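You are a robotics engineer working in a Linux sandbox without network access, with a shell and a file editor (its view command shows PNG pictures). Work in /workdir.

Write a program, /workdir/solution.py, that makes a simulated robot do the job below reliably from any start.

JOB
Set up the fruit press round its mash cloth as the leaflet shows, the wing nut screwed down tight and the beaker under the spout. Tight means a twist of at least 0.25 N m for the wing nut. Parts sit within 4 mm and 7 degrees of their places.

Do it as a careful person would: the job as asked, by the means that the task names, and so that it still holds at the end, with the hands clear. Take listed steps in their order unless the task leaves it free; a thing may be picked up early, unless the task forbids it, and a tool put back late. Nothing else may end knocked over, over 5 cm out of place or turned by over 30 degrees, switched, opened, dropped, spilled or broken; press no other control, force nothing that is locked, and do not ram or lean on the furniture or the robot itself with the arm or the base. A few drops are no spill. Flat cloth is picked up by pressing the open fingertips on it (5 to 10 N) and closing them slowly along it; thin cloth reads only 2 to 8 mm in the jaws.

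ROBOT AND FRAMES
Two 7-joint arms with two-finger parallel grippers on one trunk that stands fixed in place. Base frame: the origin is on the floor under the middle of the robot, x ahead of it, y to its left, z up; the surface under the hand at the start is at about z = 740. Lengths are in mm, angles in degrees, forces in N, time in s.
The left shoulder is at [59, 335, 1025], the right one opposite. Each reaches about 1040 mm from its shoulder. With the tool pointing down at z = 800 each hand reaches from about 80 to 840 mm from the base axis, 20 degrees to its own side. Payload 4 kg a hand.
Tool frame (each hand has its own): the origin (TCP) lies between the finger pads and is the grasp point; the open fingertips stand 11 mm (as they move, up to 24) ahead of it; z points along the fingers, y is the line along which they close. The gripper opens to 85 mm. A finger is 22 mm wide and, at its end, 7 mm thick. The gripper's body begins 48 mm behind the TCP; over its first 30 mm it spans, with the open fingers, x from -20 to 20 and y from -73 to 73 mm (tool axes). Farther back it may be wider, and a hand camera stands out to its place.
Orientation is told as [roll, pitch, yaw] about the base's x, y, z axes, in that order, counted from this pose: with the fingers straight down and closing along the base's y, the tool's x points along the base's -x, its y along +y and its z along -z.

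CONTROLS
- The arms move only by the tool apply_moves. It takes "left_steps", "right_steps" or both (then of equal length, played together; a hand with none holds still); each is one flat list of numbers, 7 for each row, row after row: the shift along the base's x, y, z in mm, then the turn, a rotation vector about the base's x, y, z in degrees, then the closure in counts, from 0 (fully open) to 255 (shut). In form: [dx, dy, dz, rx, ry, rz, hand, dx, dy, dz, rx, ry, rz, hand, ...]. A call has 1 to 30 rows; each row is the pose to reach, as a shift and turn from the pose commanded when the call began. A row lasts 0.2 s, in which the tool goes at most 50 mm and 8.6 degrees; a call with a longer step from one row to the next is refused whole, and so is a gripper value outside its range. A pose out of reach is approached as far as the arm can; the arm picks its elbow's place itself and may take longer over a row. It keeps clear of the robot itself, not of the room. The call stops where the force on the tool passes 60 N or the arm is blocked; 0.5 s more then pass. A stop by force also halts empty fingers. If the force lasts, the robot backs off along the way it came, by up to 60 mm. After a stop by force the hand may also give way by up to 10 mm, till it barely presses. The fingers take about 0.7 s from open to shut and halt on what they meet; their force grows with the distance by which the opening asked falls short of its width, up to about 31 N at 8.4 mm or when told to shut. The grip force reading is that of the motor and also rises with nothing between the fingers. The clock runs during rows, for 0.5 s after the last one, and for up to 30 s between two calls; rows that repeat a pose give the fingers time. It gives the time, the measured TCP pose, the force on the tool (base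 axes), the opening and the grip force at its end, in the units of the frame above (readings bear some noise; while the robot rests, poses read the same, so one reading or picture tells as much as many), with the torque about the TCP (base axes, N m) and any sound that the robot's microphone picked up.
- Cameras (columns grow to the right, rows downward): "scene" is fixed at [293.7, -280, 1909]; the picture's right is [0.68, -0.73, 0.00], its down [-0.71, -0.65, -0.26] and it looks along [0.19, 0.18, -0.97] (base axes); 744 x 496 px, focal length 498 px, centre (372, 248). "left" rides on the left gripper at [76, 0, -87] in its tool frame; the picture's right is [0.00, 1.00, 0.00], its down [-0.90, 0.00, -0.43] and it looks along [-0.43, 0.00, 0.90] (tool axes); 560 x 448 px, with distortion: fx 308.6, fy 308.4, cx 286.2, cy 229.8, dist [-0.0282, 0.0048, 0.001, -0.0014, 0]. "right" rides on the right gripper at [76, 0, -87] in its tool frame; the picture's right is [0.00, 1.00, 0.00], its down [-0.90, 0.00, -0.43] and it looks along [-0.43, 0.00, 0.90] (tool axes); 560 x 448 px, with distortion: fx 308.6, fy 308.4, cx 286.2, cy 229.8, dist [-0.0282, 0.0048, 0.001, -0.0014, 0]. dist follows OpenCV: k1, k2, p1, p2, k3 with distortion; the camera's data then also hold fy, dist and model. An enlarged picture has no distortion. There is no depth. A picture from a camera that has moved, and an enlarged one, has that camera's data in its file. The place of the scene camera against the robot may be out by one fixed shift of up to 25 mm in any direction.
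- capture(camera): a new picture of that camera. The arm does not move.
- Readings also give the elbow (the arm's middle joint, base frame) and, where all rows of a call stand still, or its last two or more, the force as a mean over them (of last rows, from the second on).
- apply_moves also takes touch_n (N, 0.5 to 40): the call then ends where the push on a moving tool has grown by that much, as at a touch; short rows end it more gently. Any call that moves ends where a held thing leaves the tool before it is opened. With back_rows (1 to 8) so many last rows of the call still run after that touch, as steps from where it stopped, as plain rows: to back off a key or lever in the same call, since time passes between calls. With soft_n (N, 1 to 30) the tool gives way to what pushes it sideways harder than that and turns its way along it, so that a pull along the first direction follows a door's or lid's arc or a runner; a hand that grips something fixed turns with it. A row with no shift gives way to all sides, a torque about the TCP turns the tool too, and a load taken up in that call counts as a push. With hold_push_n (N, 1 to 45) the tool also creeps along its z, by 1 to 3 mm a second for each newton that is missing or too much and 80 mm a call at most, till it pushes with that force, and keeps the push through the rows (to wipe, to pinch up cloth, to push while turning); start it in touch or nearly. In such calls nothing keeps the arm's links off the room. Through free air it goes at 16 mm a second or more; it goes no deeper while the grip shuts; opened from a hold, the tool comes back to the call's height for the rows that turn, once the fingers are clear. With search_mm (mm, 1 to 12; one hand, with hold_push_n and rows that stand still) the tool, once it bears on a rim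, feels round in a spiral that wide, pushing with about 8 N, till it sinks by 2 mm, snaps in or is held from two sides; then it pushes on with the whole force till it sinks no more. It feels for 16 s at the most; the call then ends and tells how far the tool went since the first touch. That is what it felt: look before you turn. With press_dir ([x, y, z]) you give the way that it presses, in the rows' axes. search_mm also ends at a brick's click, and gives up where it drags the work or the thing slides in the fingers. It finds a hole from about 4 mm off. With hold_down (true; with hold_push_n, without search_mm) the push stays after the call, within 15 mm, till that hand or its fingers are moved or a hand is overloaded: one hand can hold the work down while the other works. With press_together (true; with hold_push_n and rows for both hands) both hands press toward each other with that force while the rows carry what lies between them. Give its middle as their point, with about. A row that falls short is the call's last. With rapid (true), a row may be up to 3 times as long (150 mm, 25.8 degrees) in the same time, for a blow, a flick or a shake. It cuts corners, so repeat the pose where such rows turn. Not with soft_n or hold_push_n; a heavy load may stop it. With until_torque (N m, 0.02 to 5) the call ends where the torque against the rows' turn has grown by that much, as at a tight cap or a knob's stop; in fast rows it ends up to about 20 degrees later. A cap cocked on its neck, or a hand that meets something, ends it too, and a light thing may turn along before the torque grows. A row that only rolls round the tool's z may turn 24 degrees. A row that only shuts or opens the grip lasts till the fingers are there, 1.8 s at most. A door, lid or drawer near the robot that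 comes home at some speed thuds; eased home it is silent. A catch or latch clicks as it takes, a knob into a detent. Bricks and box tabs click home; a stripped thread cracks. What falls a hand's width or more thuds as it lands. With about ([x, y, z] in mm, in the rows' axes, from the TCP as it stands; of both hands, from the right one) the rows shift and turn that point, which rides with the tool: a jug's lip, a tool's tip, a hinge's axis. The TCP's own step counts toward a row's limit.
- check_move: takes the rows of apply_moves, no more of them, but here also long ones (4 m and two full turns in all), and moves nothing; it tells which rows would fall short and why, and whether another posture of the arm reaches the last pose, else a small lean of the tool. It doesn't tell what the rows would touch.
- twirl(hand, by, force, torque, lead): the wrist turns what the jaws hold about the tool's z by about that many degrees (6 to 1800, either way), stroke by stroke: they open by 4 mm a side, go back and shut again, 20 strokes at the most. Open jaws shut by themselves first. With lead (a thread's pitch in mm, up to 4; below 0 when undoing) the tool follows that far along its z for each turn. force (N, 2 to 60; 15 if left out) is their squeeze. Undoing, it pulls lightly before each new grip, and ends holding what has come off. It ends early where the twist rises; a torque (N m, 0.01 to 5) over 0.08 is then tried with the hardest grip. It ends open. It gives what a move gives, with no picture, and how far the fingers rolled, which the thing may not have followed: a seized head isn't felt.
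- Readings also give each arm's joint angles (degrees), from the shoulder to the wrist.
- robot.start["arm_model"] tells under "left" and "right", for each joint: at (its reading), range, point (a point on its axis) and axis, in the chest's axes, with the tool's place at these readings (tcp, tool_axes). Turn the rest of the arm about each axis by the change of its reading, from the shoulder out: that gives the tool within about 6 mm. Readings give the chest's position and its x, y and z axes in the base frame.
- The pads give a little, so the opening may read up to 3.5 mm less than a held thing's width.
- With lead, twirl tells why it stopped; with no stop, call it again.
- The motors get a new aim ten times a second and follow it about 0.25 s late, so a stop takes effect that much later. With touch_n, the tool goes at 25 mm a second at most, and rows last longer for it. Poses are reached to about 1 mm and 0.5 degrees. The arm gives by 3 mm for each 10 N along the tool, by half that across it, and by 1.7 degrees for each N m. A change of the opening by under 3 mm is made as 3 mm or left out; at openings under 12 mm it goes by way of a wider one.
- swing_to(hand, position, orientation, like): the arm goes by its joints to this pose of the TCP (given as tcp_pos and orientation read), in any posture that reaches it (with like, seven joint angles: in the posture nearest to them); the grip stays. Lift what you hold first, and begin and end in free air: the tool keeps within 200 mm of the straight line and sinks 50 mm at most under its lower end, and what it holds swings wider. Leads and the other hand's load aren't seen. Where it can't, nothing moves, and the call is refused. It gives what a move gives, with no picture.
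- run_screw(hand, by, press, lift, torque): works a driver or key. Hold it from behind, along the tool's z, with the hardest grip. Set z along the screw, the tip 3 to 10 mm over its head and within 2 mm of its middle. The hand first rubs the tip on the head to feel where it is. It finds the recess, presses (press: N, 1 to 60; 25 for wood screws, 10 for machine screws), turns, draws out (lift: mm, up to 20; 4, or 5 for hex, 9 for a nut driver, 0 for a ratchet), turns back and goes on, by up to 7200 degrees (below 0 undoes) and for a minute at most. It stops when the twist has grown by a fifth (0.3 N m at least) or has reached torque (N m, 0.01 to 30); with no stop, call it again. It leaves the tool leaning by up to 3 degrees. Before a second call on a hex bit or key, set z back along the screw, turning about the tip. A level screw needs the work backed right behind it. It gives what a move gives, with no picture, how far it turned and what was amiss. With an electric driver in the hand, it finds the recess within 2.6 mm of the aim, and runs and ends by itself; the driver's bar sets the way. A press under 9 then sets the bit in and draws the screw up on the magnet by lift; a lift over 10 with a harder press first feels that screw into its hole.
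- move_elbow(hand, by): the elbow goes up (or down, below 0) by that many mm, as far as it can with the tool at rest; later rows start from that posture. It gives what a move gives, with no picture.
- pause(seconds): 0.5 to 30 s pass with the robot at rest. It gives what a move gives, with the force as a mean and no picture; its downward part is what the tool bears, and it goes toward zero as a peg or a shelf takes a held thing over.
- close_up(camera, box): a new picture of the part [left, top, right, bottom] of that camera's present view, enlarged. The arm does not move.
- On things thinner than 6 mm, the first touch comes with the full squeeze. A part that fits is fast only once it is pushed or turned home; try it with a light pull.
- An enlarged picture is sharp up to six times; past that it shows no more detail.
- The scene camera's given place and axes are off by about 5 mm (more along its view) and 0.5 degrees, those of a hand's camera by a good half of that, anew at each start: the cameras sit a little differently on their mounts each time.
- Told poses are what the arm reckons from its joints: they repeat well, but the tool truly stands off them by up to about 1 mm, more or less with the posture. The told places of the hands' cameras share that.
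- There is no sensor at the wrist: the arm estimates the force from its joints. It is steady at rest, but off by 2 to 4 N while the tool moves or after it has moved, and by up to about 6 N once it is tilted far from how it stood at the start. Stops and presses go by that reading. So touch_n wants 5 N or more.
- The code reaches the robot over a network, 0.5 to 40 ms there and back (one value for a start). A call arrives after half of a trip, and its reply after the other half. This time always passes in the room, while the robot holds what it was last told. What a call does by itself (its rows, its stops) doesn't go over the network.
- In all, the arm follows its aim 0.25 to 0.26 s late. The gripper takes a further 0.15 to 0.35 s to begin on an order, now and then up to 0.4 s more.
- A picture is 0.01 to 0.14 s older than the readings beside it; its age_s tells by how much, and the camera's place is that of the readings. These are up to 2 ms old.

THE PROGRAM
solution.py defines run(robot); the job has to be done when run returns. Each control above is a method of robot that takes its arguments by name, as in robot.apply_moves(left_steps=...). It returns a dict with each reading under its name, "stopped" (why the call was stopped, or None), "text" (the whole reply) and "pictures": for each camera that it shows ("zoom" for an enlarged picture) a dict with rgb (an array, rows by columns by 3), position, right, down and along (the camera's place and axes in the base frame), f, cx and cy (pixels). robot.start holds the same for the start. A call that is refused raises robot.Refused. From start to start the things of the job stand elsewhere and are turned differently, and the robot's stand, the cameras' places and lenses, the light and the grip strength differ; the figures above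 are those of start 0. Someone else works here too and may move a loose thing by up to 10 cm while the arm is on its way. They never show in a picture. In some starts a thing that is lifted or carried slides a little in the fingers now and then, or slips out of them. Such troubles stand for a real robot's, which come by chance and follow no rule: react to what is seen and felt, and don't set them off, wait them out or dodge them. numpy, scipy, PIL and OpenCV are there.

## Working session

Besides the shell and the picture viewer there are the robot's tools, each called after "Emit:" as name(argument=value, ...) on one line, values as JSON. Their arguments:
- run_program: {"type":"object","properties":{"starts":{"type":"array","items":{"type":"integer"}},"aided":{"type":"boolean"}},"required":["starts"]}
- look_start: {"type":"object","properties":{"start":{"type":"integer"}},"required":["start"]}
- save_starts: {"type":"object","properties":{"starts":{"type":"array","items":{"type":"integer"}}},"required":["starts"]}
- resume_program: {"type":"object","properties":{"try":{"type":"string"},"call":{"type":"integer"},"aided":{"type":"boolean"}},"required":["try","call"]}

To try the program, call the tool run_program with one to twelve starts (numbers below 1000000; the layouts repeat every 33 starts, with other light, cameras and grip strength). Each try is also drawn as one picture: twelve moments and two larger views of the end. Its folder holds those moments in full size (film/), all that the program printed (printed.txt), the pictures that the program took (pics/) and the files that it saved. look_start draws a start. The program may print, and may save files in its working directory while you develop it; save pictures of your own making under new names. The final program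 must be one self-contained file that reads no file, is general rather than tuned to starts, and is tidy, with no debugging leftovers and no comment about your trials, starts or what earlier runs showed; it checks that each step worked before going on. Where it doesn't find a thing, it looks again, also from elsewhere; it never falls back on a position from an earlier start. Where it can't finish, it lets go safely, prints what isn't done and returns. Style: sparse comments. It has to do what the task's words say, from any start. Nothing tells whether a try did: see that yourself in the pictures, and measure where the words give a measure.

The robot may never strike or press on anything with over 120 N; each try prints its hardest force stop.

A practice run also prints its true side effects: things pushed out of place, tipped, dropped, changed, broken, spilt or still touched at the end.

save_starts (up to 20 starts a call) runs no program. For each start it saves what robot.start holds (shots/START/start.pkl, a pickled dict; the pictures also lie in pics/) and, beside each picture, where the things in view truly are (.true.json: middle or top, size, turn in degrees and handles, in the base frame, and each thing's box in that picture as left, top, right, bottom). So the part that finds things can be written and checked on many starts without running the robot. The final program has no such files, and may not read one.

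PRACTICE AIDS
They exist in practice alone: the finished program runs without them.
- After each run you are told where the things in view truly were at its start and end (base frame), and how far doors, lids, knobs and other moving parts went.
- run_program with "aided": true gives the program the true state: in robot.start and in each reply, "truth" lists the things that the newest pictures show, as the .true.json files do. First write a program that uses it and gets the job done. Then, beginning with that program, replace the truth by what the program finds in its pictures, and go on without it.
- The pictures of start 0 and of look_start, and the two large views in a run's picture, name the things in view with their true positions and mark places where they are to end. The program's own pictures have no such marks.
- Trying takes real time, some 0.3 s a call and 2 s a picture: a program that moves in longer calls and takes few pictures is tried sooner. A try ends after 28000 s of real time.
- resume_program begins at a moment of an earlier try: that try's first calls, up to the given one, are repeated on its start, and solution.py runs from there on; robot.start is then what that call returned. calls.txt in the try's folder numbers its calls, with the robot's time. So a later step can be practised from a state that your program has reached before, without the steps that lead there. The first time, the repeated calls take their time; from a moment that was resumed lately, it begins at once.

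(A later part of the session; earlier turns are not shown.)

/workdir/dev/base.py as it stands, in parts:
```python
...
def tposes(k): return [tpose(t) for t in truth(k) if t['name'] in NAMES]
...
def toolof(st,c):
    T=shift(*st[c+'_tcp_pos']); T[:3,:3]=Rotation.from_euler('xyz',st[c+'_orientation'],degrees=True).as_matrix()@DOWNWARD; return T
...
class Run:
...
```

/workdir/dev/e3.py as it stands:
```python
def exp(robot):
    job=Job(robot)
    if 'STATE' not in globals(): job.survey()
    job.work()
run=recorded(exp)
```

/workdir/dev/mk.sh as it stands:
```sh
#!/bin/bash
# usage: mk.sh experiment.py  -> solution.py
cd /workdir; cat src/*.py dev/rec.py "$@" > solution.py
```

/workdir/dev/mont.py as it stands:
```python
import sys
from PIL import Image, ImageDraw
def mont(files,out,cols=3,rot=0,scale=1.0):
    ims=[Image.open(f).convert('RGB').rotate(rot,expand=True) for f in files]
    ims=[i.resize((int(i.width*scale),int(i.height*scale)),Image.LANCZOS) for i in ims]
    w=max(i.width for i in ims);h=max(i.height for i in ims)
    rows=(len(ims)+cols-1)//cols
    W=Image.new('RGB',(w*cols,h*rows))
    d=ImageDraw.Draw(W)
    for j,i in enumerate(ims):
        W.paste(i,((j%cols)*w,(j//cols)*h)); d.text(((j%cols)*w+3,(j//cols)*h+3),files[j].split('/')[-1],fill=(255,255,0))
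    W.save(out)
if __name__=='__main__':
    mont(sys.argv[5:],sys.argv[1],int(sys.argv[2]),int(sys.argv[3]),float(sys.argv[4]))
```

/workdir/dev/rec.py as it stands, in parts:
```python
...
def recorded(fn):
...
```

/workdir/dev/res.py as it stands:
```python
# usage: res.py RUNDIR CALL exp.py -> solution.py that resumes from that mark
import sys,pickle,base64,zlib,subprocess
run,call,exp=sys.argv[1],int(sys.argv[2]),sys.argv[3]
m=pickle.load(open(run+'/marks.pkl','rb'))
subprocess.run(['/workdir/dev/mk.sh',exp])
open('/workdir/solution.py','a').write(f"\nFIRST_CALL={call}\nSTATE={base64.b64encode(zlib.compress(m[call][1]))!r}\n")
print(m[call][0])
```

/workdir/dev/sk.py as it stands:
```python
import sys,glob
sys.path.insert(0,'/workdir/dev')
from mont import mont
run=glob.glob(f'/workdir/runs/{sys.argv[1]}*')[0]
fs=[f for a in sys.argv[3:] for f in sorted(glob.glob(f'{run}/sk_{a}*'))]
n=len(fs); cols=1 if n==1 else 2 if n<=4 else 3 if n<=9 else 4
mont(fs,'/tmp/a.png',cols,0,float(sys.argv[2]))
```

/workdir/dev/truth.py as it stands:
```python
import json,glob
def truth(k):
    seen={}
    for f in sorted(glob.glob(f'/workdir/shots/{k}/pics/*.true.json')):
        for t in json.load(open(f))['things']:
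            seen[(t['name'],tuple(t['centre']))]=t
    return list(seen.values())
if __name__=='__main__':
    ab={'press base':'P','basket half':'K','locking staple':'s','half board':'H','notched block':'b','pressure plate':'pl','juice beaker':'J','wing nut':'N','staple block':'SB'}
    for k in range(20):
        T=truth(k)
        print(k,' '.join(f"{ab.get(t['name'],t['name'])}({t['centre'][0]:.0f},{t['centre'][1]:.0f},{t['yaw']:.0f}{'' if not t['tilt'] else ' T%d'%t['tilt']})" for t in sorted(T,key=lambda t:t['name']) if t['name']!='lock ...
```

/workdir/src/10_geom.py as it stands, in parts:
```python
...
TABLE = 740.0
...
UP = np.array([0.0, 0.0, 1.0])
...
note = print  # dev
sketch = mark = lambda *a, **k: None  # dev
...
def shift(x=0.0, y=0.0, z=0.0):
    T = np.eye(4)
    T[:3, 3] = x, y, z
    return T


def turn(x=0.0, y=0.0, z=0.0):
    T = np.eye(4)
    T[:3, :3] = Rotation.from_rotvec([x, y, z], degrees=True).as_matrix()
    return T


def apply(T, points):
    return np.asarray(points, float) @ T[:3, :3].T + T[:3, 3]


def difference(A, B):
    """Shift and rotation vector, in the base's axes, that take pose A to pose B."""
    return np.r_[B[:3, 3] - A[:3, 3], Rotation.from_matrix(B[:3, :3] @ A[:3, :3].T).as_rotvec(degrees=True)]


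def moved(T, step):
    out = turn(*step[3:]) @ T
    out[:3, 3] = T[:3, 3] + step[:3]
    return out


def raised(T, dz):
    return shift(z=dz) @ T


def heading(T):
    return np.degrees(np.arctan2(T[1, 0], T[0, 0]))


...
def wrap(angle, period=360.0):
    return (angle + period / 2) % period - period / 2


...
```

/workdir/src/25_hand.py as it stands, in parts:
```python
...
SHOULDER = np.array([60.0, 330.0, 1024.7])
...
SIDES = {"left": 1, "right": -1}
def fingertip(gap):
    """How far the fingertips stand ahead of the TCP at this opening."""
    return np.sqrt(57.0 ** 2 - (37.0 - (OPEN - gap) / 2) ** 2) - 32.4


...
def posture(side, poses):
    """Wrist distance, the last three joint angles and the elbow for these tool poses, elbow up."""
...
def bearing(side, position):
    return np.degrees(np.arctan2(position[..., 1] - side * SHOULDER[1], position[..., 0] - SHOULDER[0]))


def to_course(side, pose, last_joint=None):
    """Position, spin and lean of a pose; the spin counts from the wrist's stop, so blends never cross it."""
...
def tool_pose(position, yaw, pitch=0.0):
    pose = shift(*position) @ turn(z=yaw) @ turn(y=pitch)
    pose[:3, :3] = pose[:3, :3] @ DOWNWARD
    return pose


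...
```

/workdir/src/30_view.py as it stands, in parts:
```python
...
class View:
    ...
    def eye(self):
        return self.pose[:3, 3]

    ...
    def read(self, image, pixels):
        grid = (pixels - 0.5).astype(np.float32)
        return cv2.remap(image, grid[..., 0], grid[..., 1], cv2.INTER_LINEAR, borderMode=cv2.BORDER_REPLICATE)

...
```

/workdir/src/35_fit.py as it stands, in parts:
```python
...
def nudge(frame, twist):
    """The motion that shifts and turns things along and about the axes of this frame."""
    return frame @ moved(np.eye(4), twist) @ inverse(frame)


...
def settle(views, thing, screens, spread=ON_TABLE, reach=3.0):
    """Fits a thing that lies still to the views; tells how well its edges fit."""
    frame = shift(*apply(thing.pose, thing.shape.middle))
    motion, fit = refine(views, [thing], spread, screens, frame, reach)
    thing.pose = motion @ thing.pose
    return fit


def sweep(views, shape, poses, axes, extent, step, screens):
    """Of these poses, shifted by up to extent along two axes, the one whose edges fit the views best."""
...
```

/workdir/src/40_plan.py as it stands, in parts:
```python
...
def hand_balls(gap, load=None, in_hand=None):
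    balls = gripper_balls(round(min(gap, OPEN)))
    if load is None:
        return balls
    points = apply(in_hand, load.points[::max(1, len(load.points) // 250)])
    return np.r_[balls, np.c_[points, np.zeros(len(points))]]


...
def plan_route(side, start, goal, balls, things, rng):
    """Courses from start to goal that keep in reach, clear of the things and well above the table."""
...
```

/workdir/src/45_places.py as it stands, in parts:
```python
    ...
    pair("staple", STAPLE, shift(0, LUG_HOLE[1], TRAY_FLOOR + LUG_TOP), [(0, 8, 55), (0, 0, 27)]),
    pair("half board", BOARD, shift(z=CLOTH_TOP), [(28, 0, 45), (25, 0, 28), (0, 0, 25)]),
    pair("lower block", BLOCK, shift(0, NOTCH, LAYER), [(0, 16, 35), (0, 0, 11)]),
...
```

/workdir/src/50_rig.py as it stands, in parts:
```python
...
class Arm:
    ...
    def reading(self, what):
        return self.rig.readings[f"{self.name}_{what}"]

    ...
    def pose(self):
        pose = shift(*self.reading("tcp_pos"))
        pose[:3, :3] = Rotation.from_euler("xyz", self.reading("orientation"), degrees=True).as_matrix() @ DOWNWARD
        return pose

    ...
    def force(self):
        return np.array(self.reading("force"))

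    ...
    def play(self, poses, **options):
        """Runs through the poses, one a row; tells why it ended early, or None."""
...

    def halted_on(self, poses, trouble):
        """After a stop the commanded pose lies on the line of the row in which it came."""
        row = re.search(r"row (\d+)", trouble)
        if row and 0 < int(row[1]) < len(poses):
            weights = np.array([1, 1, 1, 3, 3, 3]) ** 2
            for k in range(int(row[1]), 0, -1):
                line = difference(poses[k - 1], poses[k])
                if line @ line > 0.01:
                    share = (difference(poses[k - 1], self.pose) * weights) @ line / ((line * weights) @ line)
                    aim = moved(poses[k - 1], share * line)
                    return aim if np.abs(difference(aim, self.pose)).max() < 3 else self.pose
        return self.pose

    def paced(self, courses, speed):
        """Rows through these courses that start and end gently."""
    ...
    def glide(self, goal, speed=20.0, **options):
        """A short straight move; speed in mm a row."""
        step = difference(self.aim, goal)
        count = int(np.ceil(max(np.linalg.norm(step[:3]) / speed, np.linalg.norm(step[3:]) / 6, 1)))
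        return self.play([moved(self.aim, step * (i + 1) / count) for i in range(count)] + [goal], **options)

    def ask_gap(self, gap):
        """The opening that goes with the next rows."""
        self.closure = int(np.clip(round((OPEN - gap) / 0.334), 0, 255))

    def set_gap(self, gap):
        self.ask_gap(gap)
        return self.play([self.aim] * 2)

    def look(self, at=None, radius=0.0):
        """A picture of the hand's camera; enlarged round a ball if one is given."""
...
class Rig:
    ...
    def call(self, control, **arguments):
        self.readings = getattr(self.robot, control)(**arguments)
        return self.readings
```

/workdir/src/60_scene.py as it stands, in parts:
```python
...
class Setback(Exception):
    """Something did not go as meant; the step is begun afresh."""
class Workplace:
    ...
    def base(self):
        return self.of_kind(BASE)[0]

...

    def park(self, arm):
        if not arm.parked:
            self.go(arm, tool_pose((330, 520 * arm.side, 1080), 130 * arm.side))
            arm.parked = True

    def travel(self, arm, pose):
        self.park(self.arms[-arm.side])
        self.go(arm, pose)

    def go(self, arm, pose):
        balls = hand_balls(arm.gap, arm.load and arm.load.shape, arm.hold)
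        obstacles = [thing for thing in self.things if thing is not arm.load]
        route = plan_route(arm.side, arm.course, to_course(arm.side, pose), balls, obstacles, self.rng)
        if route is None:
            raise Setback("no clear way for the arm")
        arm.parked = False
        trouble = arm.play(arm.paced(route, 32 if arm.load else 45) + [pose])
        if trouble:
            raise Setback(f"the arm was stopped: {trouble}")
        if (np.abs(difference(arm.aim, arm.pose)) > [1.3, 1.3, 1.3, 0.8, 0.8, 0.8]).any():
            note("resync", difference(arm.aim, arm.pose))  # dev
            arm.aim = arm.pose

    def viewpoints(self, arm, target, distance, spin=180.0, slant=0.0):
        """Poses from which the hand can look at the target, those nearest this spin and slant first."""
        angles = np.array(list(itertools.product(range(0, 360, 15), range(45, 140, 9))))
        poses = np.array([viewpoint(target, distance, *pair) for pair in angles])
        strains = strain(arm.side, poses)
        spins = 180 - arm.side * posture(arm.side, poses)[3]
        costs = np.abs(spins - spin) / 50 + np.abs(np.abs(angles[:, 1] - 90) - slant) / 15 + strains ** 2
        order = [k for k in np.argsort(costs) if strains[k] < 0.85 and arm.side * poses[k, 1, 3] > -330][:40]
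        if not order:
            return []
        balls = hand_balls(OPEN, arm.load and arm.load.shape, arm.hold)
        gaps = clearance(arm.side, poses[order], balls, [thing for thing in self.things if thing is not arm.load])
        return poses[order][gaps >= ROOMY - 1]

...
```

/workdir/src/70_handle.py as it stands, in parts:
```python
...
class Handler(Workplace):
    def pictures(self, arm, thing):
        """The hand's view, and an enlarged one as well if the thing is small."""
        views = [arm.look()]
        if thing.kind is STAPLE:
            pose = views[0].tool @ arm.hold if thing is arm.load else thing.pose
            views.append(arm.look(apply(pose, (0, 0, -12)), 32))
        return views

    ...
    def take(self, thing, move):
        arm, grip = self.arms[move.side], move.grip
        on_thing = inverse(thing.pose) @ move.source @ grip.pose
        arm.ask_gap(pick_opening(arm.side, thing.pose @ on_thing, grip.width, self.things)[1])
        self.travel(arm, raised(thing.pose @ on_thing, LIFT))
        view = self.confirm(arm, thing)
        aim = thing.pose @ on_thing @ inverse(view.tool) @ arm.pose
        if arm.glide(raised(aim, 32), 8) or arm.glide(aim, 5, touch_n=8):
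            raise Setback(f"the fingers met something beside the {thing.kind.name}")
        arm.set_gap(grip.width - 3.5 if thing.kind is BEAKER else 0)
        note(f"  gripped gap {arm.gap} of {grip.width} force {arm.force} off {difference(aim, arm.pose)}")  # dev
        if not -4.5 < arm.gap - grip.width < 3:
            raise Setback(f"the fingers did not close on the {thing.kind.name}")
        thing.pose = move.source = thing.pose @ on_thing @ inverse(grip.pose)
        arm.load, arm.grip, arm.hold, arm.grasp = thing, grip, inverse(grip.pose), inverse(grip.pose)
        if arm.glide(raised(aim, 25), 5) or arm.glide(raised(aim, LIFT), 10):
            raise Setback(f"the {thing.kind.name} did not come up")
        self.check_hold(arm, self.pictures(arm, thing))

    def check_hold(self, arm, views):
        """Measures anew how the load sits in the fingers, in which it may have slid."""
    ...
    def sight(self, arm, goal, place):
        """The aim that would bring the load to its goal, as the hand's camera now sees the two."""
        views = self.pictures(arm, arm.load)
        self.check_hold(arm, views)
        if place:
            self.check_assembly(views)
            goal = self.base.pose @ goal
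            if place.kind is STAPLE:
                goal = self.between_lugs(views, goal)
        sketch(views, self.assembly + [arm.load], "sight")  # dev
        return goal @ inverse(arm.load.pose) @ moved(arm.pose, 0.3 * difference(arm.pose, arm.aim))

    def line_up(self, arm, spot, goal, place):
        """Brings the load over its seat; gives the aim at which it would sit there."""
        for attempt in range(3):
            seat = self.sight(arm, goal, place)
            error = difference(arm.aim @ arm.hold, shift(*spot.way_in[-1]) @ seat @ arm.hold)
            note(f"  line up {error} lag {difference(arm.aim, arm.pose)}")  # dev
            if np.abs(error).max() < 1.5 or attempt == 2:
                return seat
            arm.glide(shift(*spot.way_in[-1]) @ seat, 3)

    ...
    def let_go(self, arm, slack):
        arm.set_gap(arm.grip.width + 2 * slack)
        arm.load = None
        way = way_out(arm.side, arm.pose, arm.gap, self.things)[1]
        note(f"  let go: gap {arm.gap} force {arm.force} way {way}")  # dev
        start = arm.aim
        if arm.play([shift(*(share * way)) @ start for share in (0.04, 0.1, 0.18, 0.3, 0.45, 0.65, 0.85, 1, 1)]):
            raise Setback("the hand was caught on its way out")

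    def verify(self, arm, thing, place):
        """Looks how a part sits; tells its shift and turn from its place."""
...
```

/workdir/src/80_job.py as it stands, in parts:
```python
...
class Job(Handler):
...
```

```bash
cd /workdir; cat > /tmp/t.py <<'E'
exec(open('/workdir/dev/base.py').read())
for r,a,b in (('011',0,31),('013',31,72),('014',72,119),('015',119,219)):
    R=Run(r)
    for n in range(a+1,b+1):
        if n-R.first>=len(R.log): break
        name,kw,rep,t=R.log[n-R.first]
        if name!='apply_moves': continue
        s='left' if 'left_steps' in kw else 'right'
        if len(kw[s+'_steps'])<7*11 or 'touch_n' in kw: continue
        T=toolof(rep,s); p=posture(SIDES[s],T)
        print(n,s[0],T[:3,3].round(),np.round(rep[s+'_joint angles']),'elb',np.round(np.array(rep[s+'_elbow'])-p[4]),'model',np.round(p[:4]))
st=pickle.load(open('shots/2/start.pkl','rb'))
for j in st['arm_model']['left']['joints'] if 'joints' in st['arm_model']['left'] else st['arm_model']['left'].items(): print(j)
E
python /tmp/t.py | cut -c1-200
```

```text
1 r [ 330. -520. 1080.] [-38.   3.  -3.  97.   0.  80.  86.] elb [-4. -5.  0.] model [492.  -0.  80.  85.]
2 l [ 425.  428. 1084.] [-17.  -3.  -1. 105.  -1.  61.   1.] elb [-1.  5.  0.] model [456.  -0.  61.   1.]
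10 l [ 330.  520. 1080.] [15.  2. 53. 99. -2. 80. 89.] elb [  8. -10.  -0.] model [492.  -0.  80.  85.]
11 r [ 425. -428. 1084.] [-28.  -3. -12. 105.  -1.  60.   1.] elb [-0. -0. -0.] model [454.  -0.  60.   0.]
21 r [ 508.   50. 1078.] [ 34.  43. -18.  39.  12. 100.  -0.] elb [ 25. -25.  -4.] model [693.   0.  99.   5.]
23 r [ 438.   62. 1070.] [ 34.  36. -38.  59.  30.  92.  85.] elb [ 69. -43. -16.] model [640.   9.  87.  99.]
25 r [ 330. -520. 1080.] [-34.   3.   1.  97.  -0.  80.  85.] elb [-3. -4. -0.] model [492.  -0.  80.  85.]
26 l [ 506.   91. 1070.] [ 50.  30.  49.  71. -32.  90. -79.] elb [-24. -89. -18.] model [607.  -9.  83. -96.]
28 l [ 512.   20. 1077.] [ 46.  35.  26.  54. -14.  94.   5.] elb [-22. -37.  -5.] model [660.  -0.  93.  -4.]
30 l [ 438.    3. 1071.] [ 48.  24.   2.  71.   8.  82. 103.] elb [1. 1. 0.] model [600.   9.  82. 102.]
32 l [465. 415. 892.] [ 47.  31.  61. 120. -14.  32. -49.] elb [   5. -147.  -34.] model [ 389.   37.   38. -100.]
41 l [ 483.  -58. 1111.] [ 82.  30.  55.  70. -11.  71. -35.] elb [-70. -74. -22.] model [611.  19.  72. -56.]
52 l [591. 254. 887.] [ 37.  34.  40. 101. -31.  39.  14.] elb [ -12. -101.  -19.] model [481.   7.  34. -19.]
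60 l [482. 129. 970.] [ 69.  22.  51. 105. -14.  47. -16.] elb [-41. -82. -13.] model [462.  13.  46. -41.]
73 l [ 331.  520. 1080.] [35.  4. 77. 99. -4. 80. 92.] elb [ 19. -25.  -1.] model [492.   0.  80.  85.]
74 r [ 571. -201.  846.] [ 22.  38.   7.  93.   2.  44. -45.] elb [-4. 12. -0.] model [512.   8.  44. -50.]
84 r [401.  33. 988.] [ 49.  25.  -3.  86.   8.  64. -53.] elb [ 9. -7. -0.] model [541.   7.  64. -52.]
97 r [ 601. -144.  846.] [ 26.  43.   7.  82.   2.  50. -49.] elb [-5. 13. -0.] model [558.   8.  50. -54.]
107 r [570.  38. 988.] [ 38.  42.  -0.  56.   5.  76. -38.] elb [ 4. -5.  0.] model [651.   5.  76. -38.]
120 r [402. 213. 826.] [ 46.  54. -20.  67.  16.  55.  19.] elb [ 53. -34. -10.] model [615.  -5.  54.  31.]
128 r [466. -18. 974.] [ 38.  27.  -5.  86.   9.  61. -44.] elb [ 10. -12.  -0.] model [542.   6.  61. -42.]
139 r [ 330. -520. 1080.] [-25.   3.  12.  98.  -1.  80.  86.] elb [-1. -1. -0.] model [492.  -0.  80.  85.]
140 l [631. 408. 829.] [  24.   76.   88.   67.  -68.   96. -105.] elb [  46. -188. -161.] model [ 622.    5.   69. -146.]
148 l [464.  86. 977.] [ 82.  43.  86.  96. -44.  75.   8.] elb [ -74. -204.  -91.] model [507.   6.  58. -39.]
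163 l [ 431. -196.  820.] [ 82.  71.  73.  60. -62.  82. -37.] elb [-124. -101. -101.] model [644.   4.  64. -70.]
171 l [531.  12. 977.] [ 65.  60.  88.  62. -58. 102. -91.] elb [ -57. -171. -116.] model [ 638.    3.   82. -127.]
180 l [443. -94. 885.] [ 62.  44.  28.  77. -25.  64.  69.] elb [-49. -52. -11.] model [583.  -3.  60.  53.]
189 l [ 449.    2. 1087.] [ 75.  42.  77.  62. -38. 102. -88.] elb [ -66. -136.  -60.] model [ 638.    4.   92. -118.]
199 l [ 331.  520. 1080.] [ 75. -30.  77.  99.  29.  89.  49.] elb [-61. 187. -52.] model [492.   0.  80.  85.]
200 r [ 551. -398.  819.] [  15.   45.   34.   92.  -24.   53. -104.] elb [ 13.  97. -19.] model [ 520.    5.   50. -129.]
208 r [465.  -5. 990.] [ 42.  29.   3.  79.   2.  69. -39.] elb [ 0.  0. -0.] model [572.   3.  69. -40.]
217 r [ 329. -520. 1080.] [-10.   2.  27.  98.  -1.  80.  87.] elb [ 1.  2. -0.] model [491.  -0.  80.  85.]
218 l [685. -14. 879.] [175. -75.  95.  60.  69.  72.  16.] elb [  92.  146. -138.] model [645. -20.  55.  57.]
('at', [-6.82, 19.9, -27.18, 80.68, 9.01, 81.67, 159.65])
('range', [[-175.0, 175.0], [-126.0, 126.0], [-175.0, 175.0], [2.0, 145.0], [-175.0, 175.0], [-117.0, 117.0], [-175.0, 175.0]])
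('point', [[60.0, 330.0, -128.4], [59.4, 335.3, 0.0], [129.7, 350.2, 197.8], [198.7, 352.7, 396.6], [390.1, 275.3, 367.1], [488.3, 238.8, 351.6], [488.0, 238.6, 184.1]])
('axis', [[0.0, 0.0, -1.0], [-0.1188, 0.9929, 0.0], [0.3379, 0.0404, 0.9403], [0.3208, 0.9343, -0.1554], [0.9279, -0.3429, -0.1465], [0.3466, 0.938, -0.0006], [-0.0017, 0.0, -1.0]])
('slides', [False, False, False, False, False, False, False])
('tcp', [487.7, 238.6, 42.1])
('tool_axes', [[-1.0, -0.0012, 0.0017], [-0.0012, 1.0, 0.0], [-0.0017, 0.0, -1.0]])
```

```bash
cd /workdir; python - <<'E'
p='/workdir/src/50_rig.py'; s=open(p).read()
s=s.replace('''    def halted_on(self''','''    def take_bearing(self):
        """In free air the tool is on average where it was sent, so the readings correct the reckoned aim."""
        lag = difference(self.aim, self.pose)
        self.aim = moved(self.aim, lag * (0.3 if (np.abs(lag) < [1.6, 1.6, 1.6, 1, 1, 1]).all() else 0.8))

    @property
    def wound_up(self):
        _, lift, twist = self.reading("joint angles")[:3]
        return abs(twist) > 105 or abs(twist) > 50 and lift < 3

    def lift_elbow(self):
        """The routes are planned for an elbow that is up."""
        sag = posture(self.side, self.pose)[4][2] - self.reading("elbow")[2]
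        if sag > 25 and not self.wound_up:
            self.rig.call("move_elbow", hand=self.name, by=float(sag))
            note("elbow", round(sag), self.reading("joint angles"), difference(self.aim, self.pose), self.rig.readings["clock"])  # dev

    def unwind(self):
        """Swings into the plain posture for the present pose."""
        _, roll, bend, spin, _ = posture(self.side, self.pose)
        like = [-self.side * bearing(self.side, self.pose[:3, 3]), 25, 0, 85, roll, bend, spin]
        self.rig.call("swing_to", hand=self.name, position=self.reading("tcp_pos"),
                      orientation=self.reading("orientation"), like=[float(angle) for angle in like])
        note("unwind", self.reading("joint angles"), difference(self.aim, self.pose), self.rig.readings["clock"])  # dev
        self.aim = self.pose

    def halted_on(self''')
open(p,'w').write(s)

p='/workdir/src/60_scene.py'; s=open(p).read()
old=s[s.index("    def park(self"):s.index("    def viewpoints")]
new='''    def park(self, arm):
        if not arm.parked:
            self.go(arm, tool_pose((400, 570 * arm.side, 1080), 140 * arm.side))
            arm.parked = True
        if arm.wound_up:
            arm.unwind()

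    def travel(self, arm, pose):
        self.park(self.arms[-arm.side])
        if arm.wound_up:
            self.park(arm)
        self.go(arm, pose)

    def go(self, arm, pose):
        balls = hand_balls(arm.gap, arm.load and arm.load.shape, arm.hold)
        obstacles = [thing for thing in self.things if thing is not arm.load]
        route = plan_route(arm.side, arm.course, to_course(arm.side, pose), balls, obstacles, self.rng)
        if route is None:
            raise Setback("no clear way for the arm")
        arm.parked = False
        trouble = arm.play(arm.paced(route, 32 if arm.load else 45) + [pose])
        note(f"    go {arm.name} {arm.reading('joint angles')} {self.rig.readings['clock']}")  # dev
        if trouble:
            raise Setback(f"the arm was stopped: {trouble}")
        arm.lift_elbow()
        arm.take_bearing()

'''
s=s.replace(old,new)
open(p,'w').write(s)

p='/workdir/src/70_handle.py'; s=open(p).read()
s=s.replace('''        return goal @ inverse(arm.load.pose) @ moved(arm.pose, 0.3 * difference(arm.pose, arm.aim))''','''        return goal @ inverse(arm.load.pose) @ arm.pose''')
s=s.replace('''        for attempt in range(3):
            seat = self.sight(arm, goal, place)''','''        for attempt in range(3):
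            arm.take_bearing()
            seat = self.sight(arm, goal, place)''')
s=s.replace('''        self.check_hold(arm, self.pictures(arm, thing))

''','''        arm.take_bearing()
        self.check_hold(arm, self.pictures(arm, thing))

''')
s=s.replace('''            raise Setback("the hand was caught on its way out")
''','''            raise Setback("the hand was caught on its way out")
        arm.take_bearing()
''')
open(p,'w').write(s)
p='/workdir/src/45_places.py'; s=open(p).read()
s=s.replace('''[(28, 0, 45), (25, 0, 28), (0, 0, 25)]),''','''[(28, 0, 47), (25, 0, 30), (0.3, 0, 27)],
         [(0.3, 0, 20), (1.2, 0, 16), (1.2, 0, 7), (0.5, 0, 2)]),''')
open(p,'w').write(s)
E
python dev/res.py runs/015_start2 216 dev/e3.py
```

```text
step
```

Emit:
resume_program(try="015_start2", call=216)

```text
start 2: the program ran to its end; ended at 456 s after 51 calls; force stops 0; side effects: press nut is still touched; picture: runs/016_start2/film.png
truly, at the start (base frame, mm): press base middle [516.0, 35.0, 863.0], turned 91.0 degrees; basket half middle [599.0, 227.0, 786.0], turned 94.0 degrees; locking staple middle [603.0, -146.0, 767.0], turned -117.0 degrees; basket half middle [442.0, 443.0, 786.0], turned -15.0 degrees; locking staple middle [574.0, -203.0, 767.0], turned -117.0 degrees; half board middle [408.0, 237.0, 753.0], turned -5.0 degrees; half board middle [607.0, 417.0, 753.0], turned -121.0 degrees; notched block middle [399.0, -132.0, 750.0], turned -153.0 degrees; notched block middle [730.0, -102.0, 750.0], turned -68.0 degrees; notched block middle [535.0, -416.0, 750.0], turned -131.0 degrees; notched block middle [453.0, -191.0, 750.0], turned 11.0 degrees; pressure plate middle [454.0, -289.0, 750.0], turned 59.0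 degrees; juice beaker middle [735.0, -333.0, 766.0], turned 54.0 degrees; wing nut middle [611.0, -306.0, 755.0], turned -90.0 degrees; staple block middle [588.0, -175.0, 755.0], turned -117.0 degrees
truly, at the end (base frame, mm): press base middle [516.0, 35.0, 863.0], turned 91.0 degrees; basket half middle [488.0, 67.0, 864.0], turned 92.0 degrees; locking staple middle [565.0, 36.0, 899.0], turned -89.0 degrees; basket half middle [490.0, 1.0, 864.0], turned -89.0 degrees; locking staple middle [413.0, 33.0, 899.0], turned -89.0 degrees; half board middle [490.0, 7.0, 901.0], turned -89.0 degrees; half board middle [489.0, 62.0, 901.0], turned 91.0 degrees; notched block middle [466.0, 33.0, 918.0], turned 91.0 degrees; notched block middle [489.0, 58.0, 932.0], turned 1.0 degrees; notched block middle [490.0, 11.0, 932.0], turned 1.0 degrees; notched block middle [514.0, 34.0, 918.0], turned 91.0 degrees; pressure plate middle [490.0, 35.0, 952.0], turned 34.0 degrees; wing nut middle [489.0, 35.0, 996.0], turned -74.0 degrees; staple block middle [588.0, -175.0, 755.0], turned -117.0 degrees
Traceback (most recent call last):
  File "solution.py", line 1755, in run
    try: fn(r)
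         ~~^^^
  File "solution.py", line 1763, in exp
    job.work()
    ~~~~~~~~^^
  File "solution.py", line 1702, in work
    self.serve(self.open_places(step))
    ~~~~~~~~~~^^^^^^^^^^^^^^^^^^^^^^^^
  File "solution.py", line 1694, in serve
    raise Setback("nut")
<run_path>.Setback: nut
calls 267 real time 109 cpu 9
```

```bash
cd /workdir; cat runs/016_start2/notes.txt | grep -v "MARK lower" | cut -c1-170
```

```text
[216] MARK step
[216] === upper block left cost 1.5 width 14 lean 24 clock 362.9
[217]     go right [-20.3, 14.6, 20.3, 83.9, -5.1, 82.5, 80.5] 368.3
[218] unwind [-50.1, 3.4, -15.9, 96.9, 1.1, 79.7, 83.9] [ 1.   -0.3   0.3   0.21 -0.09  0.1 ] 374.6
[219]     go left [15.8, 66.2, -25.7, 46.6, 8.0, 51.8, 41.2] 379.8
[220] confirm notched block [-0.31  0.31  0.09  0.    0.   -0.17] e0.76 c0.96
[223]   gripped gap 14.0 of 14 force [-2.2 -1.3  0.2] off [-0.16 -0.17 -0.27 -0.29  0.16 -0.12]
[226]   hold [-0.28 -0.14 -0.22 -0.07  0.55  0.05] e0.77/0.72 gap 14.0 f [ 1.2 -0.1  0.4]
[227]     go left [46.9, 14.1, 3.8, 106.7, 21.9, 44.4, -58.5] 392.5
[228]   hold [-0.28 -0.16 -0.24 -0.07  0.27  0.01] e0.65/0.50 gap 14.0 f [0.  0.1 0. ]
[228]   assembly [-0.31  0.58 -0.15  0.    0.03  0.12] e0.57
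[230]   hold [-0.25 -0.13 -0.16 -0.03  0.2   0.05] e0.64/0.57 gap 14.0 f [0.4 1.3 0.7]
[230]   assembly [-0.27  0.22 -0.16 -0.02  0.03 -0.07] e0.56
[230]   line up [ 0.12  0.34  0.33 -0.12 -0.09 -0.03] lag [-0.09  0.07  0.11  0.05  0.07 -0.03]
[231]   lowered:  left -0.3 force [-1.   0.7  5. ] lag [ 0.43 -0.55  0.74  0.09 -0.24 -0.04]
[232]   hold [-0.28 -0.17 -0.34 -0.06  0.31  0.05] e0.71/0.54 gap 14.0 f [-1.   0.7  5. ]
[232]   assembly [ 0.22 -0.02 -0.36  0.    0.04  0.08] e0.57
[232]   seat error [-0.52  0.38 -0.25 -0.11  0.15  0.03]
[233]   let go: gap 20.2 force [-1.8 -1.4  2.1] way [-23.31  -0.51  53.11]
[235]   assembly [-0.1  -0.12 -0.3  -0.01  0.04 -0.1 ] e0.59
[235] VERIFY upper block [-0.32  0.15  0.97  0.64 -0.06 -0.09] e0.70 level [-0.46 -0.03  0.03 -0.   -0.   -0.18] e0.68
[235] MARK step
[235] === pressure plate right cost 0.6 width 30 lean 8 clock 401.5
[236]     go left [-16.9, 14.6, 24.8, 84.3, -6.3, 82.3, 81.9] 408.1
[237]     go right [-3.9, 34.0, -6.6, 108.5, -3.8, 42.9, 132.5] 411.6
[238] confirm pressure plate [ 0.62  0.93  0.03 -0.01 -0.01  0.09] e0.84 c0.98
[241]   gripped gap 28.4 of 30 force [ 0.5 -2.7 -2. ] off [ 0.26  0.66 -0.11 -0.09  0.03  0.13]
[244]   hold [-0.14 -0.02 -0.09 -0.08 -0.35 -0.02] e0.79/0.73 gap 28.4 f [-0.9 -0.1 -5.1]
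[245]     go right [34.2, 33.9, -3.1, 61.6, -6.1, 81.9, 70.2] 424.4
[246]   hold [-0.16 -0.01 -0.11 -0.07 -0.35 -0.  ] e0.79/0.73 gap 28.4 f [-2.  -0.7 -2.8]
[246]   assembly [ 0.79 -0.7   0.32  0.01 -0.    0.12] e0.69
[248]   hold [-0.28 -0.09 -0.07 -0.12 -0.26 -0.03] e0.80/0.74 gap 28.4 f [-0.8  0.1 -4. ]
[248]   assembly [-0.1   0.05  0.2   0.02  0.01 -0.02] e0.69
[248]   line up [-0.19  0.19  0.05 -0.17  0.03 -0.12] lag [-0.09 -0.22  0.46  0.05 -0.22  0.1 ]
[249]   lowered:  left -0.1 force [-0.2 -0.2 -0.9] lag [ 0.58  0.6   0.9   0.07 -0.1  -0.25]
[250]   hold [-0.09 -0.02 -0.12 -0.08 -0.42 -0.02] e0.76/0.71 gap 28.4 f [-0.2 -0.2 -0.9]
[250]   assembly [-0.16 -0.08 -0.02  0.02 -0.01 -0.07] e0.64
[250]   seat error [-0.4  -0.58  0.16 -0.06  0.15  0.24]
[251]   let go: gap 36.4 force [-0.2 -0.5  0.2] way [ 2.24 -8.07 57.39]
[253]   assembly [ 0.15  0.41  0.11  0.02 -0.    0.02] e0.69
[253] VERIFY pressure plate [ 0.63 -0.39 -0.05 -0.12  1.47 -0.09] e0.87 level [ 1.05 -0.55  0.01 -0.01  0.04  0.06] e0.83
[253] MARK step
[253] === wing nut right cost 0.2 width 27.6 lean 8 clock 434.9
[254]     go right [-1.5, 46.6, 1.6, 81.6, -11.6, 52.9, 100.1] 439.0
[255] confirm wing nut [-0.08  0.02 -0.01  0.    0.   -0.  ] e0.59 c0.25
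[258]   gripped gap 26.6 of 27.6 force [-1.1  0.8  0. ] off [ 0.29  0.69  0.39 -0.03  0.14  0.1 ]
[261]   hold [-0.54 -0.   -0.41 -0.07  0.28  0.25] e0.69/0.65 gap 26.6 f [-1.4  0.3 -3.6]
[262]     go right [34.4, 34.2, -3.0, 61.7, -5.8, 81.6, 70.3] 451.6
[263]   hold [-0.55 -0.02 -0.49 -0.06  0.48  0.19] e0.71/0.68 gap 26.6 f [-0.6  0.5 -0.3]
[263]   assembly [-0.1  -0.44  0.21  0.01 -0.01  0.01] e0.69
[265]   hold [-0.57 -0.05 -0.48 -0.09  0.55  0.15] e0.69/0.67 gap 26.6 f [ 0.7  0.5 -2. ]
[265]   assembly [ 0.02  0.07  0.08  0.    0.   -0.04] e0.69
[265]   line up [-0.15  0.14  0.17 -0.11 -0.07 -0.01] lag [ 0.1  -0.37  0.04  0.14  0.19 -0.11]
[266]   lowered:  left -1.3 force [ 0.8 -2.  -3.1] lag [-0.21  0.34 -0.33 -0.07 -0.04 -0.12]
[267]   hold [-0.44 -0.06 -0.49 -0.09  0.36  0.14] e0.71/0.68 gap 26.6 f [ 0.8 -2.  -3.1]
[267]   assembly [-0.05  0.03  0.12  0.01 -0.    0.  ] e0.69
[267]   seat error [ 0.23 -0.25  1.34  0.1   0.09  0.11]
[267] MARK nut
[267] Traceback (most recent call last):
  File "solution.py", line 1755, in run
    try: fn(r)
         ~~^^^
  File "solution.py", line 1763, in exp
    job.work()
    ~~~~~~~~^^
  File "solution.py", line 1702, in work
    self.serve(self.open_places(step))
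    ~~~~~~~~~~^^^^^^^^^^^^^^^^^^^^^^^^
  File "solution.py", line 1694, in serve
    raise Setback("nut")
<run_path>.Setback: nut
```

```bash
cd /workdir; python dev/sk.py 016 0.8 253 255 265 267; ls runs/016_start2/film
```

```text
00_188s.png
01_209s.png
02_221s.png
03_246s.png
04_260s.png
05_289s.png
06_304s.png
07_341s.png
08_359s.png
09_401s.png
10_424s.png
11_456s.png
```

View /tmp/a.png

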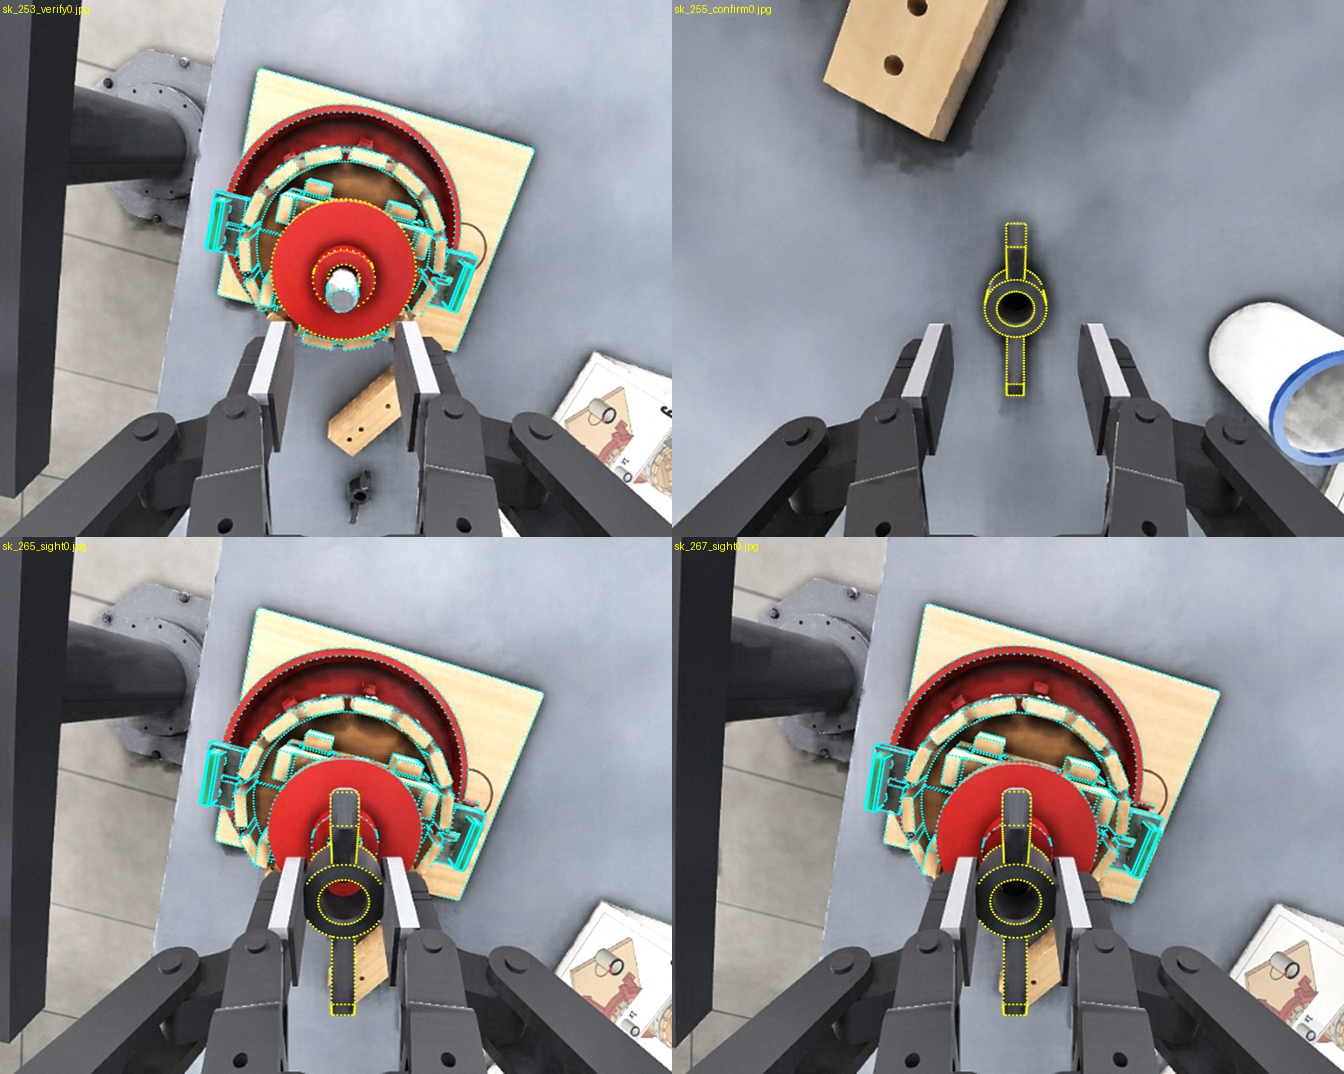

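```bash
cd /workdir; cat > dev/e5.py <<'E'
def exp(robot):
    job=Job(robot); arm=job.arms[-1]; nut=arm.load
    axis=shift(*job.base.pose[:3,3])
    def tell(what,st=None):
        n=arm.pose@arm.hold
        note(f"{what}: nut z {n[2,3]-TABLE:.1f} off {(n[:2,3]-axis[:2,3])} yaw {heading(n):.0f} F {arm.force} T {arm.reading('wrist_torque')} gap {arm.gap} lag {difference(arm.aim,arm.pose)} j7 {arm.reading('joint angles')[6]} t {job.rig.readings['clock']}",(st or '')[:100], [l for l in job.rig.readings['text'].split('\n') if 'sound' in l or 'heard' in l])
    def screw(by,pitch=3,**o):
        n=int(abs(by)/8)+1; a0=arm.aim; ax=shift(*(a0@arm.hold)[:3,3])
        return arm.play([nudge(ax,[0,0,pitch*a/360,0,0,a])@a0 for a in np.linspace(0,by,n+1)[1:]],**o)
    def down(d,f=6):
        a0=arm.aim
        return arm.play([raised(a0,-z) for z in np.arange(1,d+.1,1)],touch_n=f)
    tell('down',down(20))
    arm.look()
    tell('turn',screw(-60))
    tell('down',down(5))
    tell('turn',screw(-60))
    tell('down',down(5))
    tell('turn',screw(-60))
    tell('down',down(5))
    arm.look()
    a0=arm.aim
    tell('up',arm.play([raised(a0,z) for z in np.arange(1,4.1,1)],touch_n=8))
    tell('down',down(8))
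    mark('x')
    arm.set_gap(45); tell('open')
    arm.look()
run=recorded(exp)
E
python dev/res.py runs/016_start2 267 dev/e5.py
```

```text
nut
```

Emit:
resume_program(try="016_start2", call=267)

```text
start 2: the program ran to its end; ended at 475 s after 13 calls; force stops 0; side effects: none; picture: runs/017_start2/film.png
truly, at the start (base frame, mm): press base middle [516.0, 35.0, 863.0], turned 91.0 degrees; basket half middle [599.0, 227.0, 786.0], turned 94.0 degrees; locking staple middle [603.0, -146.0, 767.0], turned -117.0 degrees; basket half middle [442.0, 443.0, 786.0], turned -15.0 degrees; locking staple middle [574.0, -203.0, 767.0], turned -117.0 degrees; half board middle [408.0, 237.0, 753.0], turned -5.0 degrees; half board middle [607.0, 417.0, 753.0], turned -121.0 degrees; notched block middle [399.0, -132.0, 750.0], turned -153.0 degrees; notched block middle [730.0, -102.0, 750.0], turned -68.0 degrees; notched block middle [535.0, -416.0, 750.0], turned -131.0 degrees; notched block middle [453.0, -191.0, 750.0], turned 11.0 degrees; pressure plate middle [454.0, -289.0, 750.0], turned 59.0 degrees; juice beaker middle [735.0, -333.0, 766.0], turned 54.0 degrees; wing nut middle [611.0, -306.0, 755.0], turned -90.0 degrees; staple block middle [588.0, -175.0, 755.0], turned -117.0 degrees
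truly, at the end (base frame, mm): press base middle [516.0, 35.0, 863.0], turned 91.0 degrees; basket half middle [488.0, 67.0, 864.0], turned 92.0 degrees; locking staple middle [565.0, 36.0, 899.0], turned -89.0 degrees; basket half middle [490.0, 1.0, 864.0], turned -89.0 degrees; locking staple middle [413.0, 33.0, 899.0], turned -89.0 degrees; half board middle [490.0, 7.0, 901.0], turned -89.0 degrees; half board middle [489.0, 62.0, 901.0], turned 91.0 degrees; notched block middle [466.0, 33.0, 918.0], turned 91.0 degrees; notched block middle [489.0, 58.0, 932.0], turned 1.0 degrees; notched block middle [490.0, 11.0, 932.0], turned 1.0 degrees; notched block middle [514.0, 34.0, 918.0], turned 91.0 degrees; pressure plate middle [490.0, 35.0, 952.0], turned 34.0 degrees; juice beaker middle [735.0, -333.0, 766.0], turned 54.0 degrees; wing nut middle [489.0, 34.0, 987.0], turned 106.0 degrees; staple block middle [588.0, -175.0, 755.0], turned -117.0 degrees
calls 280 real time 54 cpu 1
```

```bash
cd /workdir; cat runs/017_start2/notes.txt | cut -c1-300
```

```text
[268] down: nut z 232.8 off [-1.08  0.2 ] yaw 106 F [-0.8 -1.5 -3.3] T [0.12, -0.09, -0.12] gap 26.6 lag [-0.31 -0.26  0.   -0.07 -0.04 -0.12] j7 70.5 t 458.5 stopped in row 10 (right hand): the force on the tool changed by as much as was asked; the commanded []
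[270] turn: nut z 232.5 off [-0.8   0.01] yaw 46 F [-4.2 -3.4  0.1] T [0.01, -0.36, -0.02] gap 26.3 lag [ 0.   -0.52  0.2   0.07  0.04 -0.11] j7 12.0 t 460.6  []
[271] down: nut z 232.5 off [-0.77  0.05] yaw 46 F [-2.  -1.4 -0.5] T [0.02, -0.33, -0.09] gap 26.3 lag [ 0.   -0.52  0.    0.14 -0.02 -0.11] j7 12.0 t 462.4 stopped in row 5 (right hand): the force on the tool changed by as much as was asked; the commanded  []
[272] turn: nut z 232.3 off [-0.74 -0.11] yaw -14 F [-1.8 -2.1 -1. ] T [-0.06, -0.15, 0.04] gap 26.3 lag [ 0.01 -0.69  0.3   0.17 -0.06 -0.1 ] j7 -47.6 t 464.5  []
[273] down: nut z 232.3 off [-0.74 -0.11] yaw -14 F [-0.6  0.5 -1.2] T [-0.1, -0.14, -0.01] gap 26.3 lag [ 0.01 -0.69  0.    0.17 -0.06 -0.1 ] j7 -47.6 t 466.2 stopped in row 5 (right hand): the force on the tool changed by as much as was asked; the commanded  []
[274] turn: nut z 232.1 off [-0.8  -0.29] yaw -74 F [-1.  -4.9  0.5] T [0.23, -0.19, 0.13] gap 26.3 lag [-0.09 -0.81  0.3   0.03 -0.18 -0.2 ] j7 -102.6 t 468.3  []
[275] down: nut z 232.1 off [-0.79 -0.29] yaw -74 F [-0.2 -2.3  0.5] T [0.21, -0.18, 0.06] gap 26.3 lag [-0.09 -0.81  0.    0.03 -0.18 -0.1 ] j7 -102.6 t 470.0 stopped in row 5 (right hand): the force on the tool changed by as much as was asked; the commanded  []
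[277] up: nut z 232.1 off [-0.79 -0.29] yaw -74 F [-0.4 -4.3 -5.4] T [0.31, -0.31, 0.09] gap 26.3 lag [-0.09 -0.81 -4.    0.03 -0.18 -0.1 ] j7 -102.6 t 471.3  []
[278] down: nut z 232.1 off [-0.75 -0.28] yaw -74 F [-0.5 -2.2  0.5] T [0.19, -0.23, 0.06] gap 26.3 lag [-0.09 -0.81  0.    0.06 -0.27 -0.09] j7 -102.6 t 473.5 stopped in row 8 (right hand): the force on the tool changed by as much as was asked; the commanded  []
[278] MARK x
[279] open: nut z 231.9 off [-0.94  1.16] yaw -74 F [-1.2 -1.6  1.5] T [0.26, -0.22, -0.09] gap 45.4 lag [-0.09  0.79 -0.2  -0.27  0.15 -0.05] j7 -102.7 t 474.8  []
```

```bash
cd /workdir; cat > /tmp/t.py <<'E'
exec(open('/workdir/dev/base.py').read())
for k in range(20):
    B=[T for n,T in tposes(k) if n=='base'][0]
    p=B[:3,3]; d=[np.linalg.norm(p[:2]-SHOULDER[:2]*[1,s]) for s in (1,-1)]
    s=1 if d[0]<d[1] else -1
    sp=posture(s,tool_pose((p[0],p[1],740+222+3+fingertip(27)),0))
    print(k,p[:2].round(),round(heading(B)),np.round(d),'span',round(sp[0]),'bend',round(sp[2]))
E
python /tmp/t.py
```

```text
0 [653. -42.] -88 [700. 660.] span 714 bend 97
1 [748. -31.] 168 [777. 750.] span 799 bend 110
2 [489.  35.] 91 [521. 563.] span 588 bend 74
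3 [670.  11.] -89 [689. 700.] span 741 bend 112
4 [652. 103.] -92 [634. 734.] span 691 bend 90
5 [639. -43.] -94 [689. 647.] span 702 bend 93
6 [572.  82.] -92 [569. 658.] span 632 bend 80
7 [664.  89.] -94 [651. 736.] span 706 bend 94
8 [639.  69.] -92 [636. 704.] span 692 bend 90
9 [708.  28.] -93 [716. 741.] span 766 bend 111
10 [536. -38.] -90 [601. 558.] span 622 bend 78
11 [558.   2.] 91 [596. 598.] span 656 bend 83
12 [593. -24.] -85 [640. 615.] span 673 bend 86
13 [655. -23.] -93 [692. 670.] span 724 bend 100
14 [630.  80.] -90 [623. 703.] span 680 bend 88
15 [657.  68.] -96 [652. 718.] span 707 bend 94
16 [ 654. -103.] -82 [735. 636.] span 693 bend 90
17 [662.  32.] -93 [672. 703.] span 726 bend 102
18 [630. -20.] -90 [669. 649.] span 705 bend 94
19 [563.  30.] -88 [586. 619.] span 647 bend 82
```

```bash
cd /workdir; cat > dev/e6.py <<'E'
def exp(robot):
    job=Job(robot); arm=job.arms[-1]; nut=arm.load
    axis=job.base.pose[:3,3].copy()
    nut.pose=shift(*axis)@shift(z=232)@turn(z=heading(arm.pose@arm.hold))
    job.let_go(arm,8)
    lean=25; yaw=bearing(-1,axis)+180; out=turn(z=yaw+180)[:3,0]
    def tool(a,z):
        P=axis+3.5*out+33*turn(z=a)[:3,0]+z*UP
        return tool_pose(P,yaw,lean)@shift(z=-fingertip(0))
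    a=heading(nut.pose)+90
    arm.ask_gap(0); job.go(arm,tool(a,285)); arm.set_gap(0)
    def tell(what,a,st=None):
        t=-turn(z=a)[:3,1]; r=turn(z=a)[:3,0]; F=arm.force; P=arm.pose[:3,3]-axis
        lag=difference(arm.aim,arm.pose)
        note(f"{what}: a {a:.0f} Ft {-F@t:.1f} Fr {F@r:.1f} Fz {F[2]:.1f} Tz {np.cross(P,F)[2]/1000+arm.reading('wrist_torque')[2]:.2f} lagt {-lag[:3]@t:.1f} gap {arm.gap} t {job.rig.readings['clock']}",(st or '')[:22], [l for l in job.rig.readings['text'].split('\n') if 'sound' in l or 'heard' in l])
    def see():
        v=[arm.look()]; 
        nut.pose=sweep(v,nut.shape,[shift(*axis)@shift(z=z)@turn(z=y) for y in range(0,180,5) for z in (222,226,230)],np.eye(3)[:2],0,1,[])
        fit=settle(v,nut,[],np.array([.3,.3,5,.2,.2,8]),2)
        note('   nut',nut.pose[:3,3]-axis,round(heading(nut.pose)),round(fit,2)); sketch(v,[nut],'nut')
    see()
    z=244
    tell('down',a,arm.glide(tool(a,z),5,touch_n=8))
    def angle_now(a): 
        P=apply(arm.aim,(0,0,fingertip(0)))-axis-3.5*out
        return a+wrap(np.degrees(np.arctan2(P[1],P[0]))-a)
    for k in range(24):
        A=a-np.linspace(0,180,16)[1:]
        zs=np.maximum(z-np.linspace(0,.75,16)[1:],234)
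        st=arm.play([tool(b,h) for b,h in zip(A,zs)],touch_n=8)
        a=angle_now(a-90); z=zs[-1]
        tell('crank',a,st)
        if k%2: see()
        if st: break
    mark('seated'); see()
    for k in range(30):
        a-=4
        st=arm.play([tool(a,z)]*2); tell('step',a,st)
        if k%5==4: see()
        if -arm.force@-turn(z=a)[:3,1]>24: break
    see()
    arm.play([tool(a+k,z) for k in (4,8,12,16,20,20)]); tell('back',a+20); see()
    arm.glide(tool(a+20,290),6); see()
run=recorded(exp)
E
python dev/res.py runs/017_start2 278 dev/e6.py
```

```text
x
```

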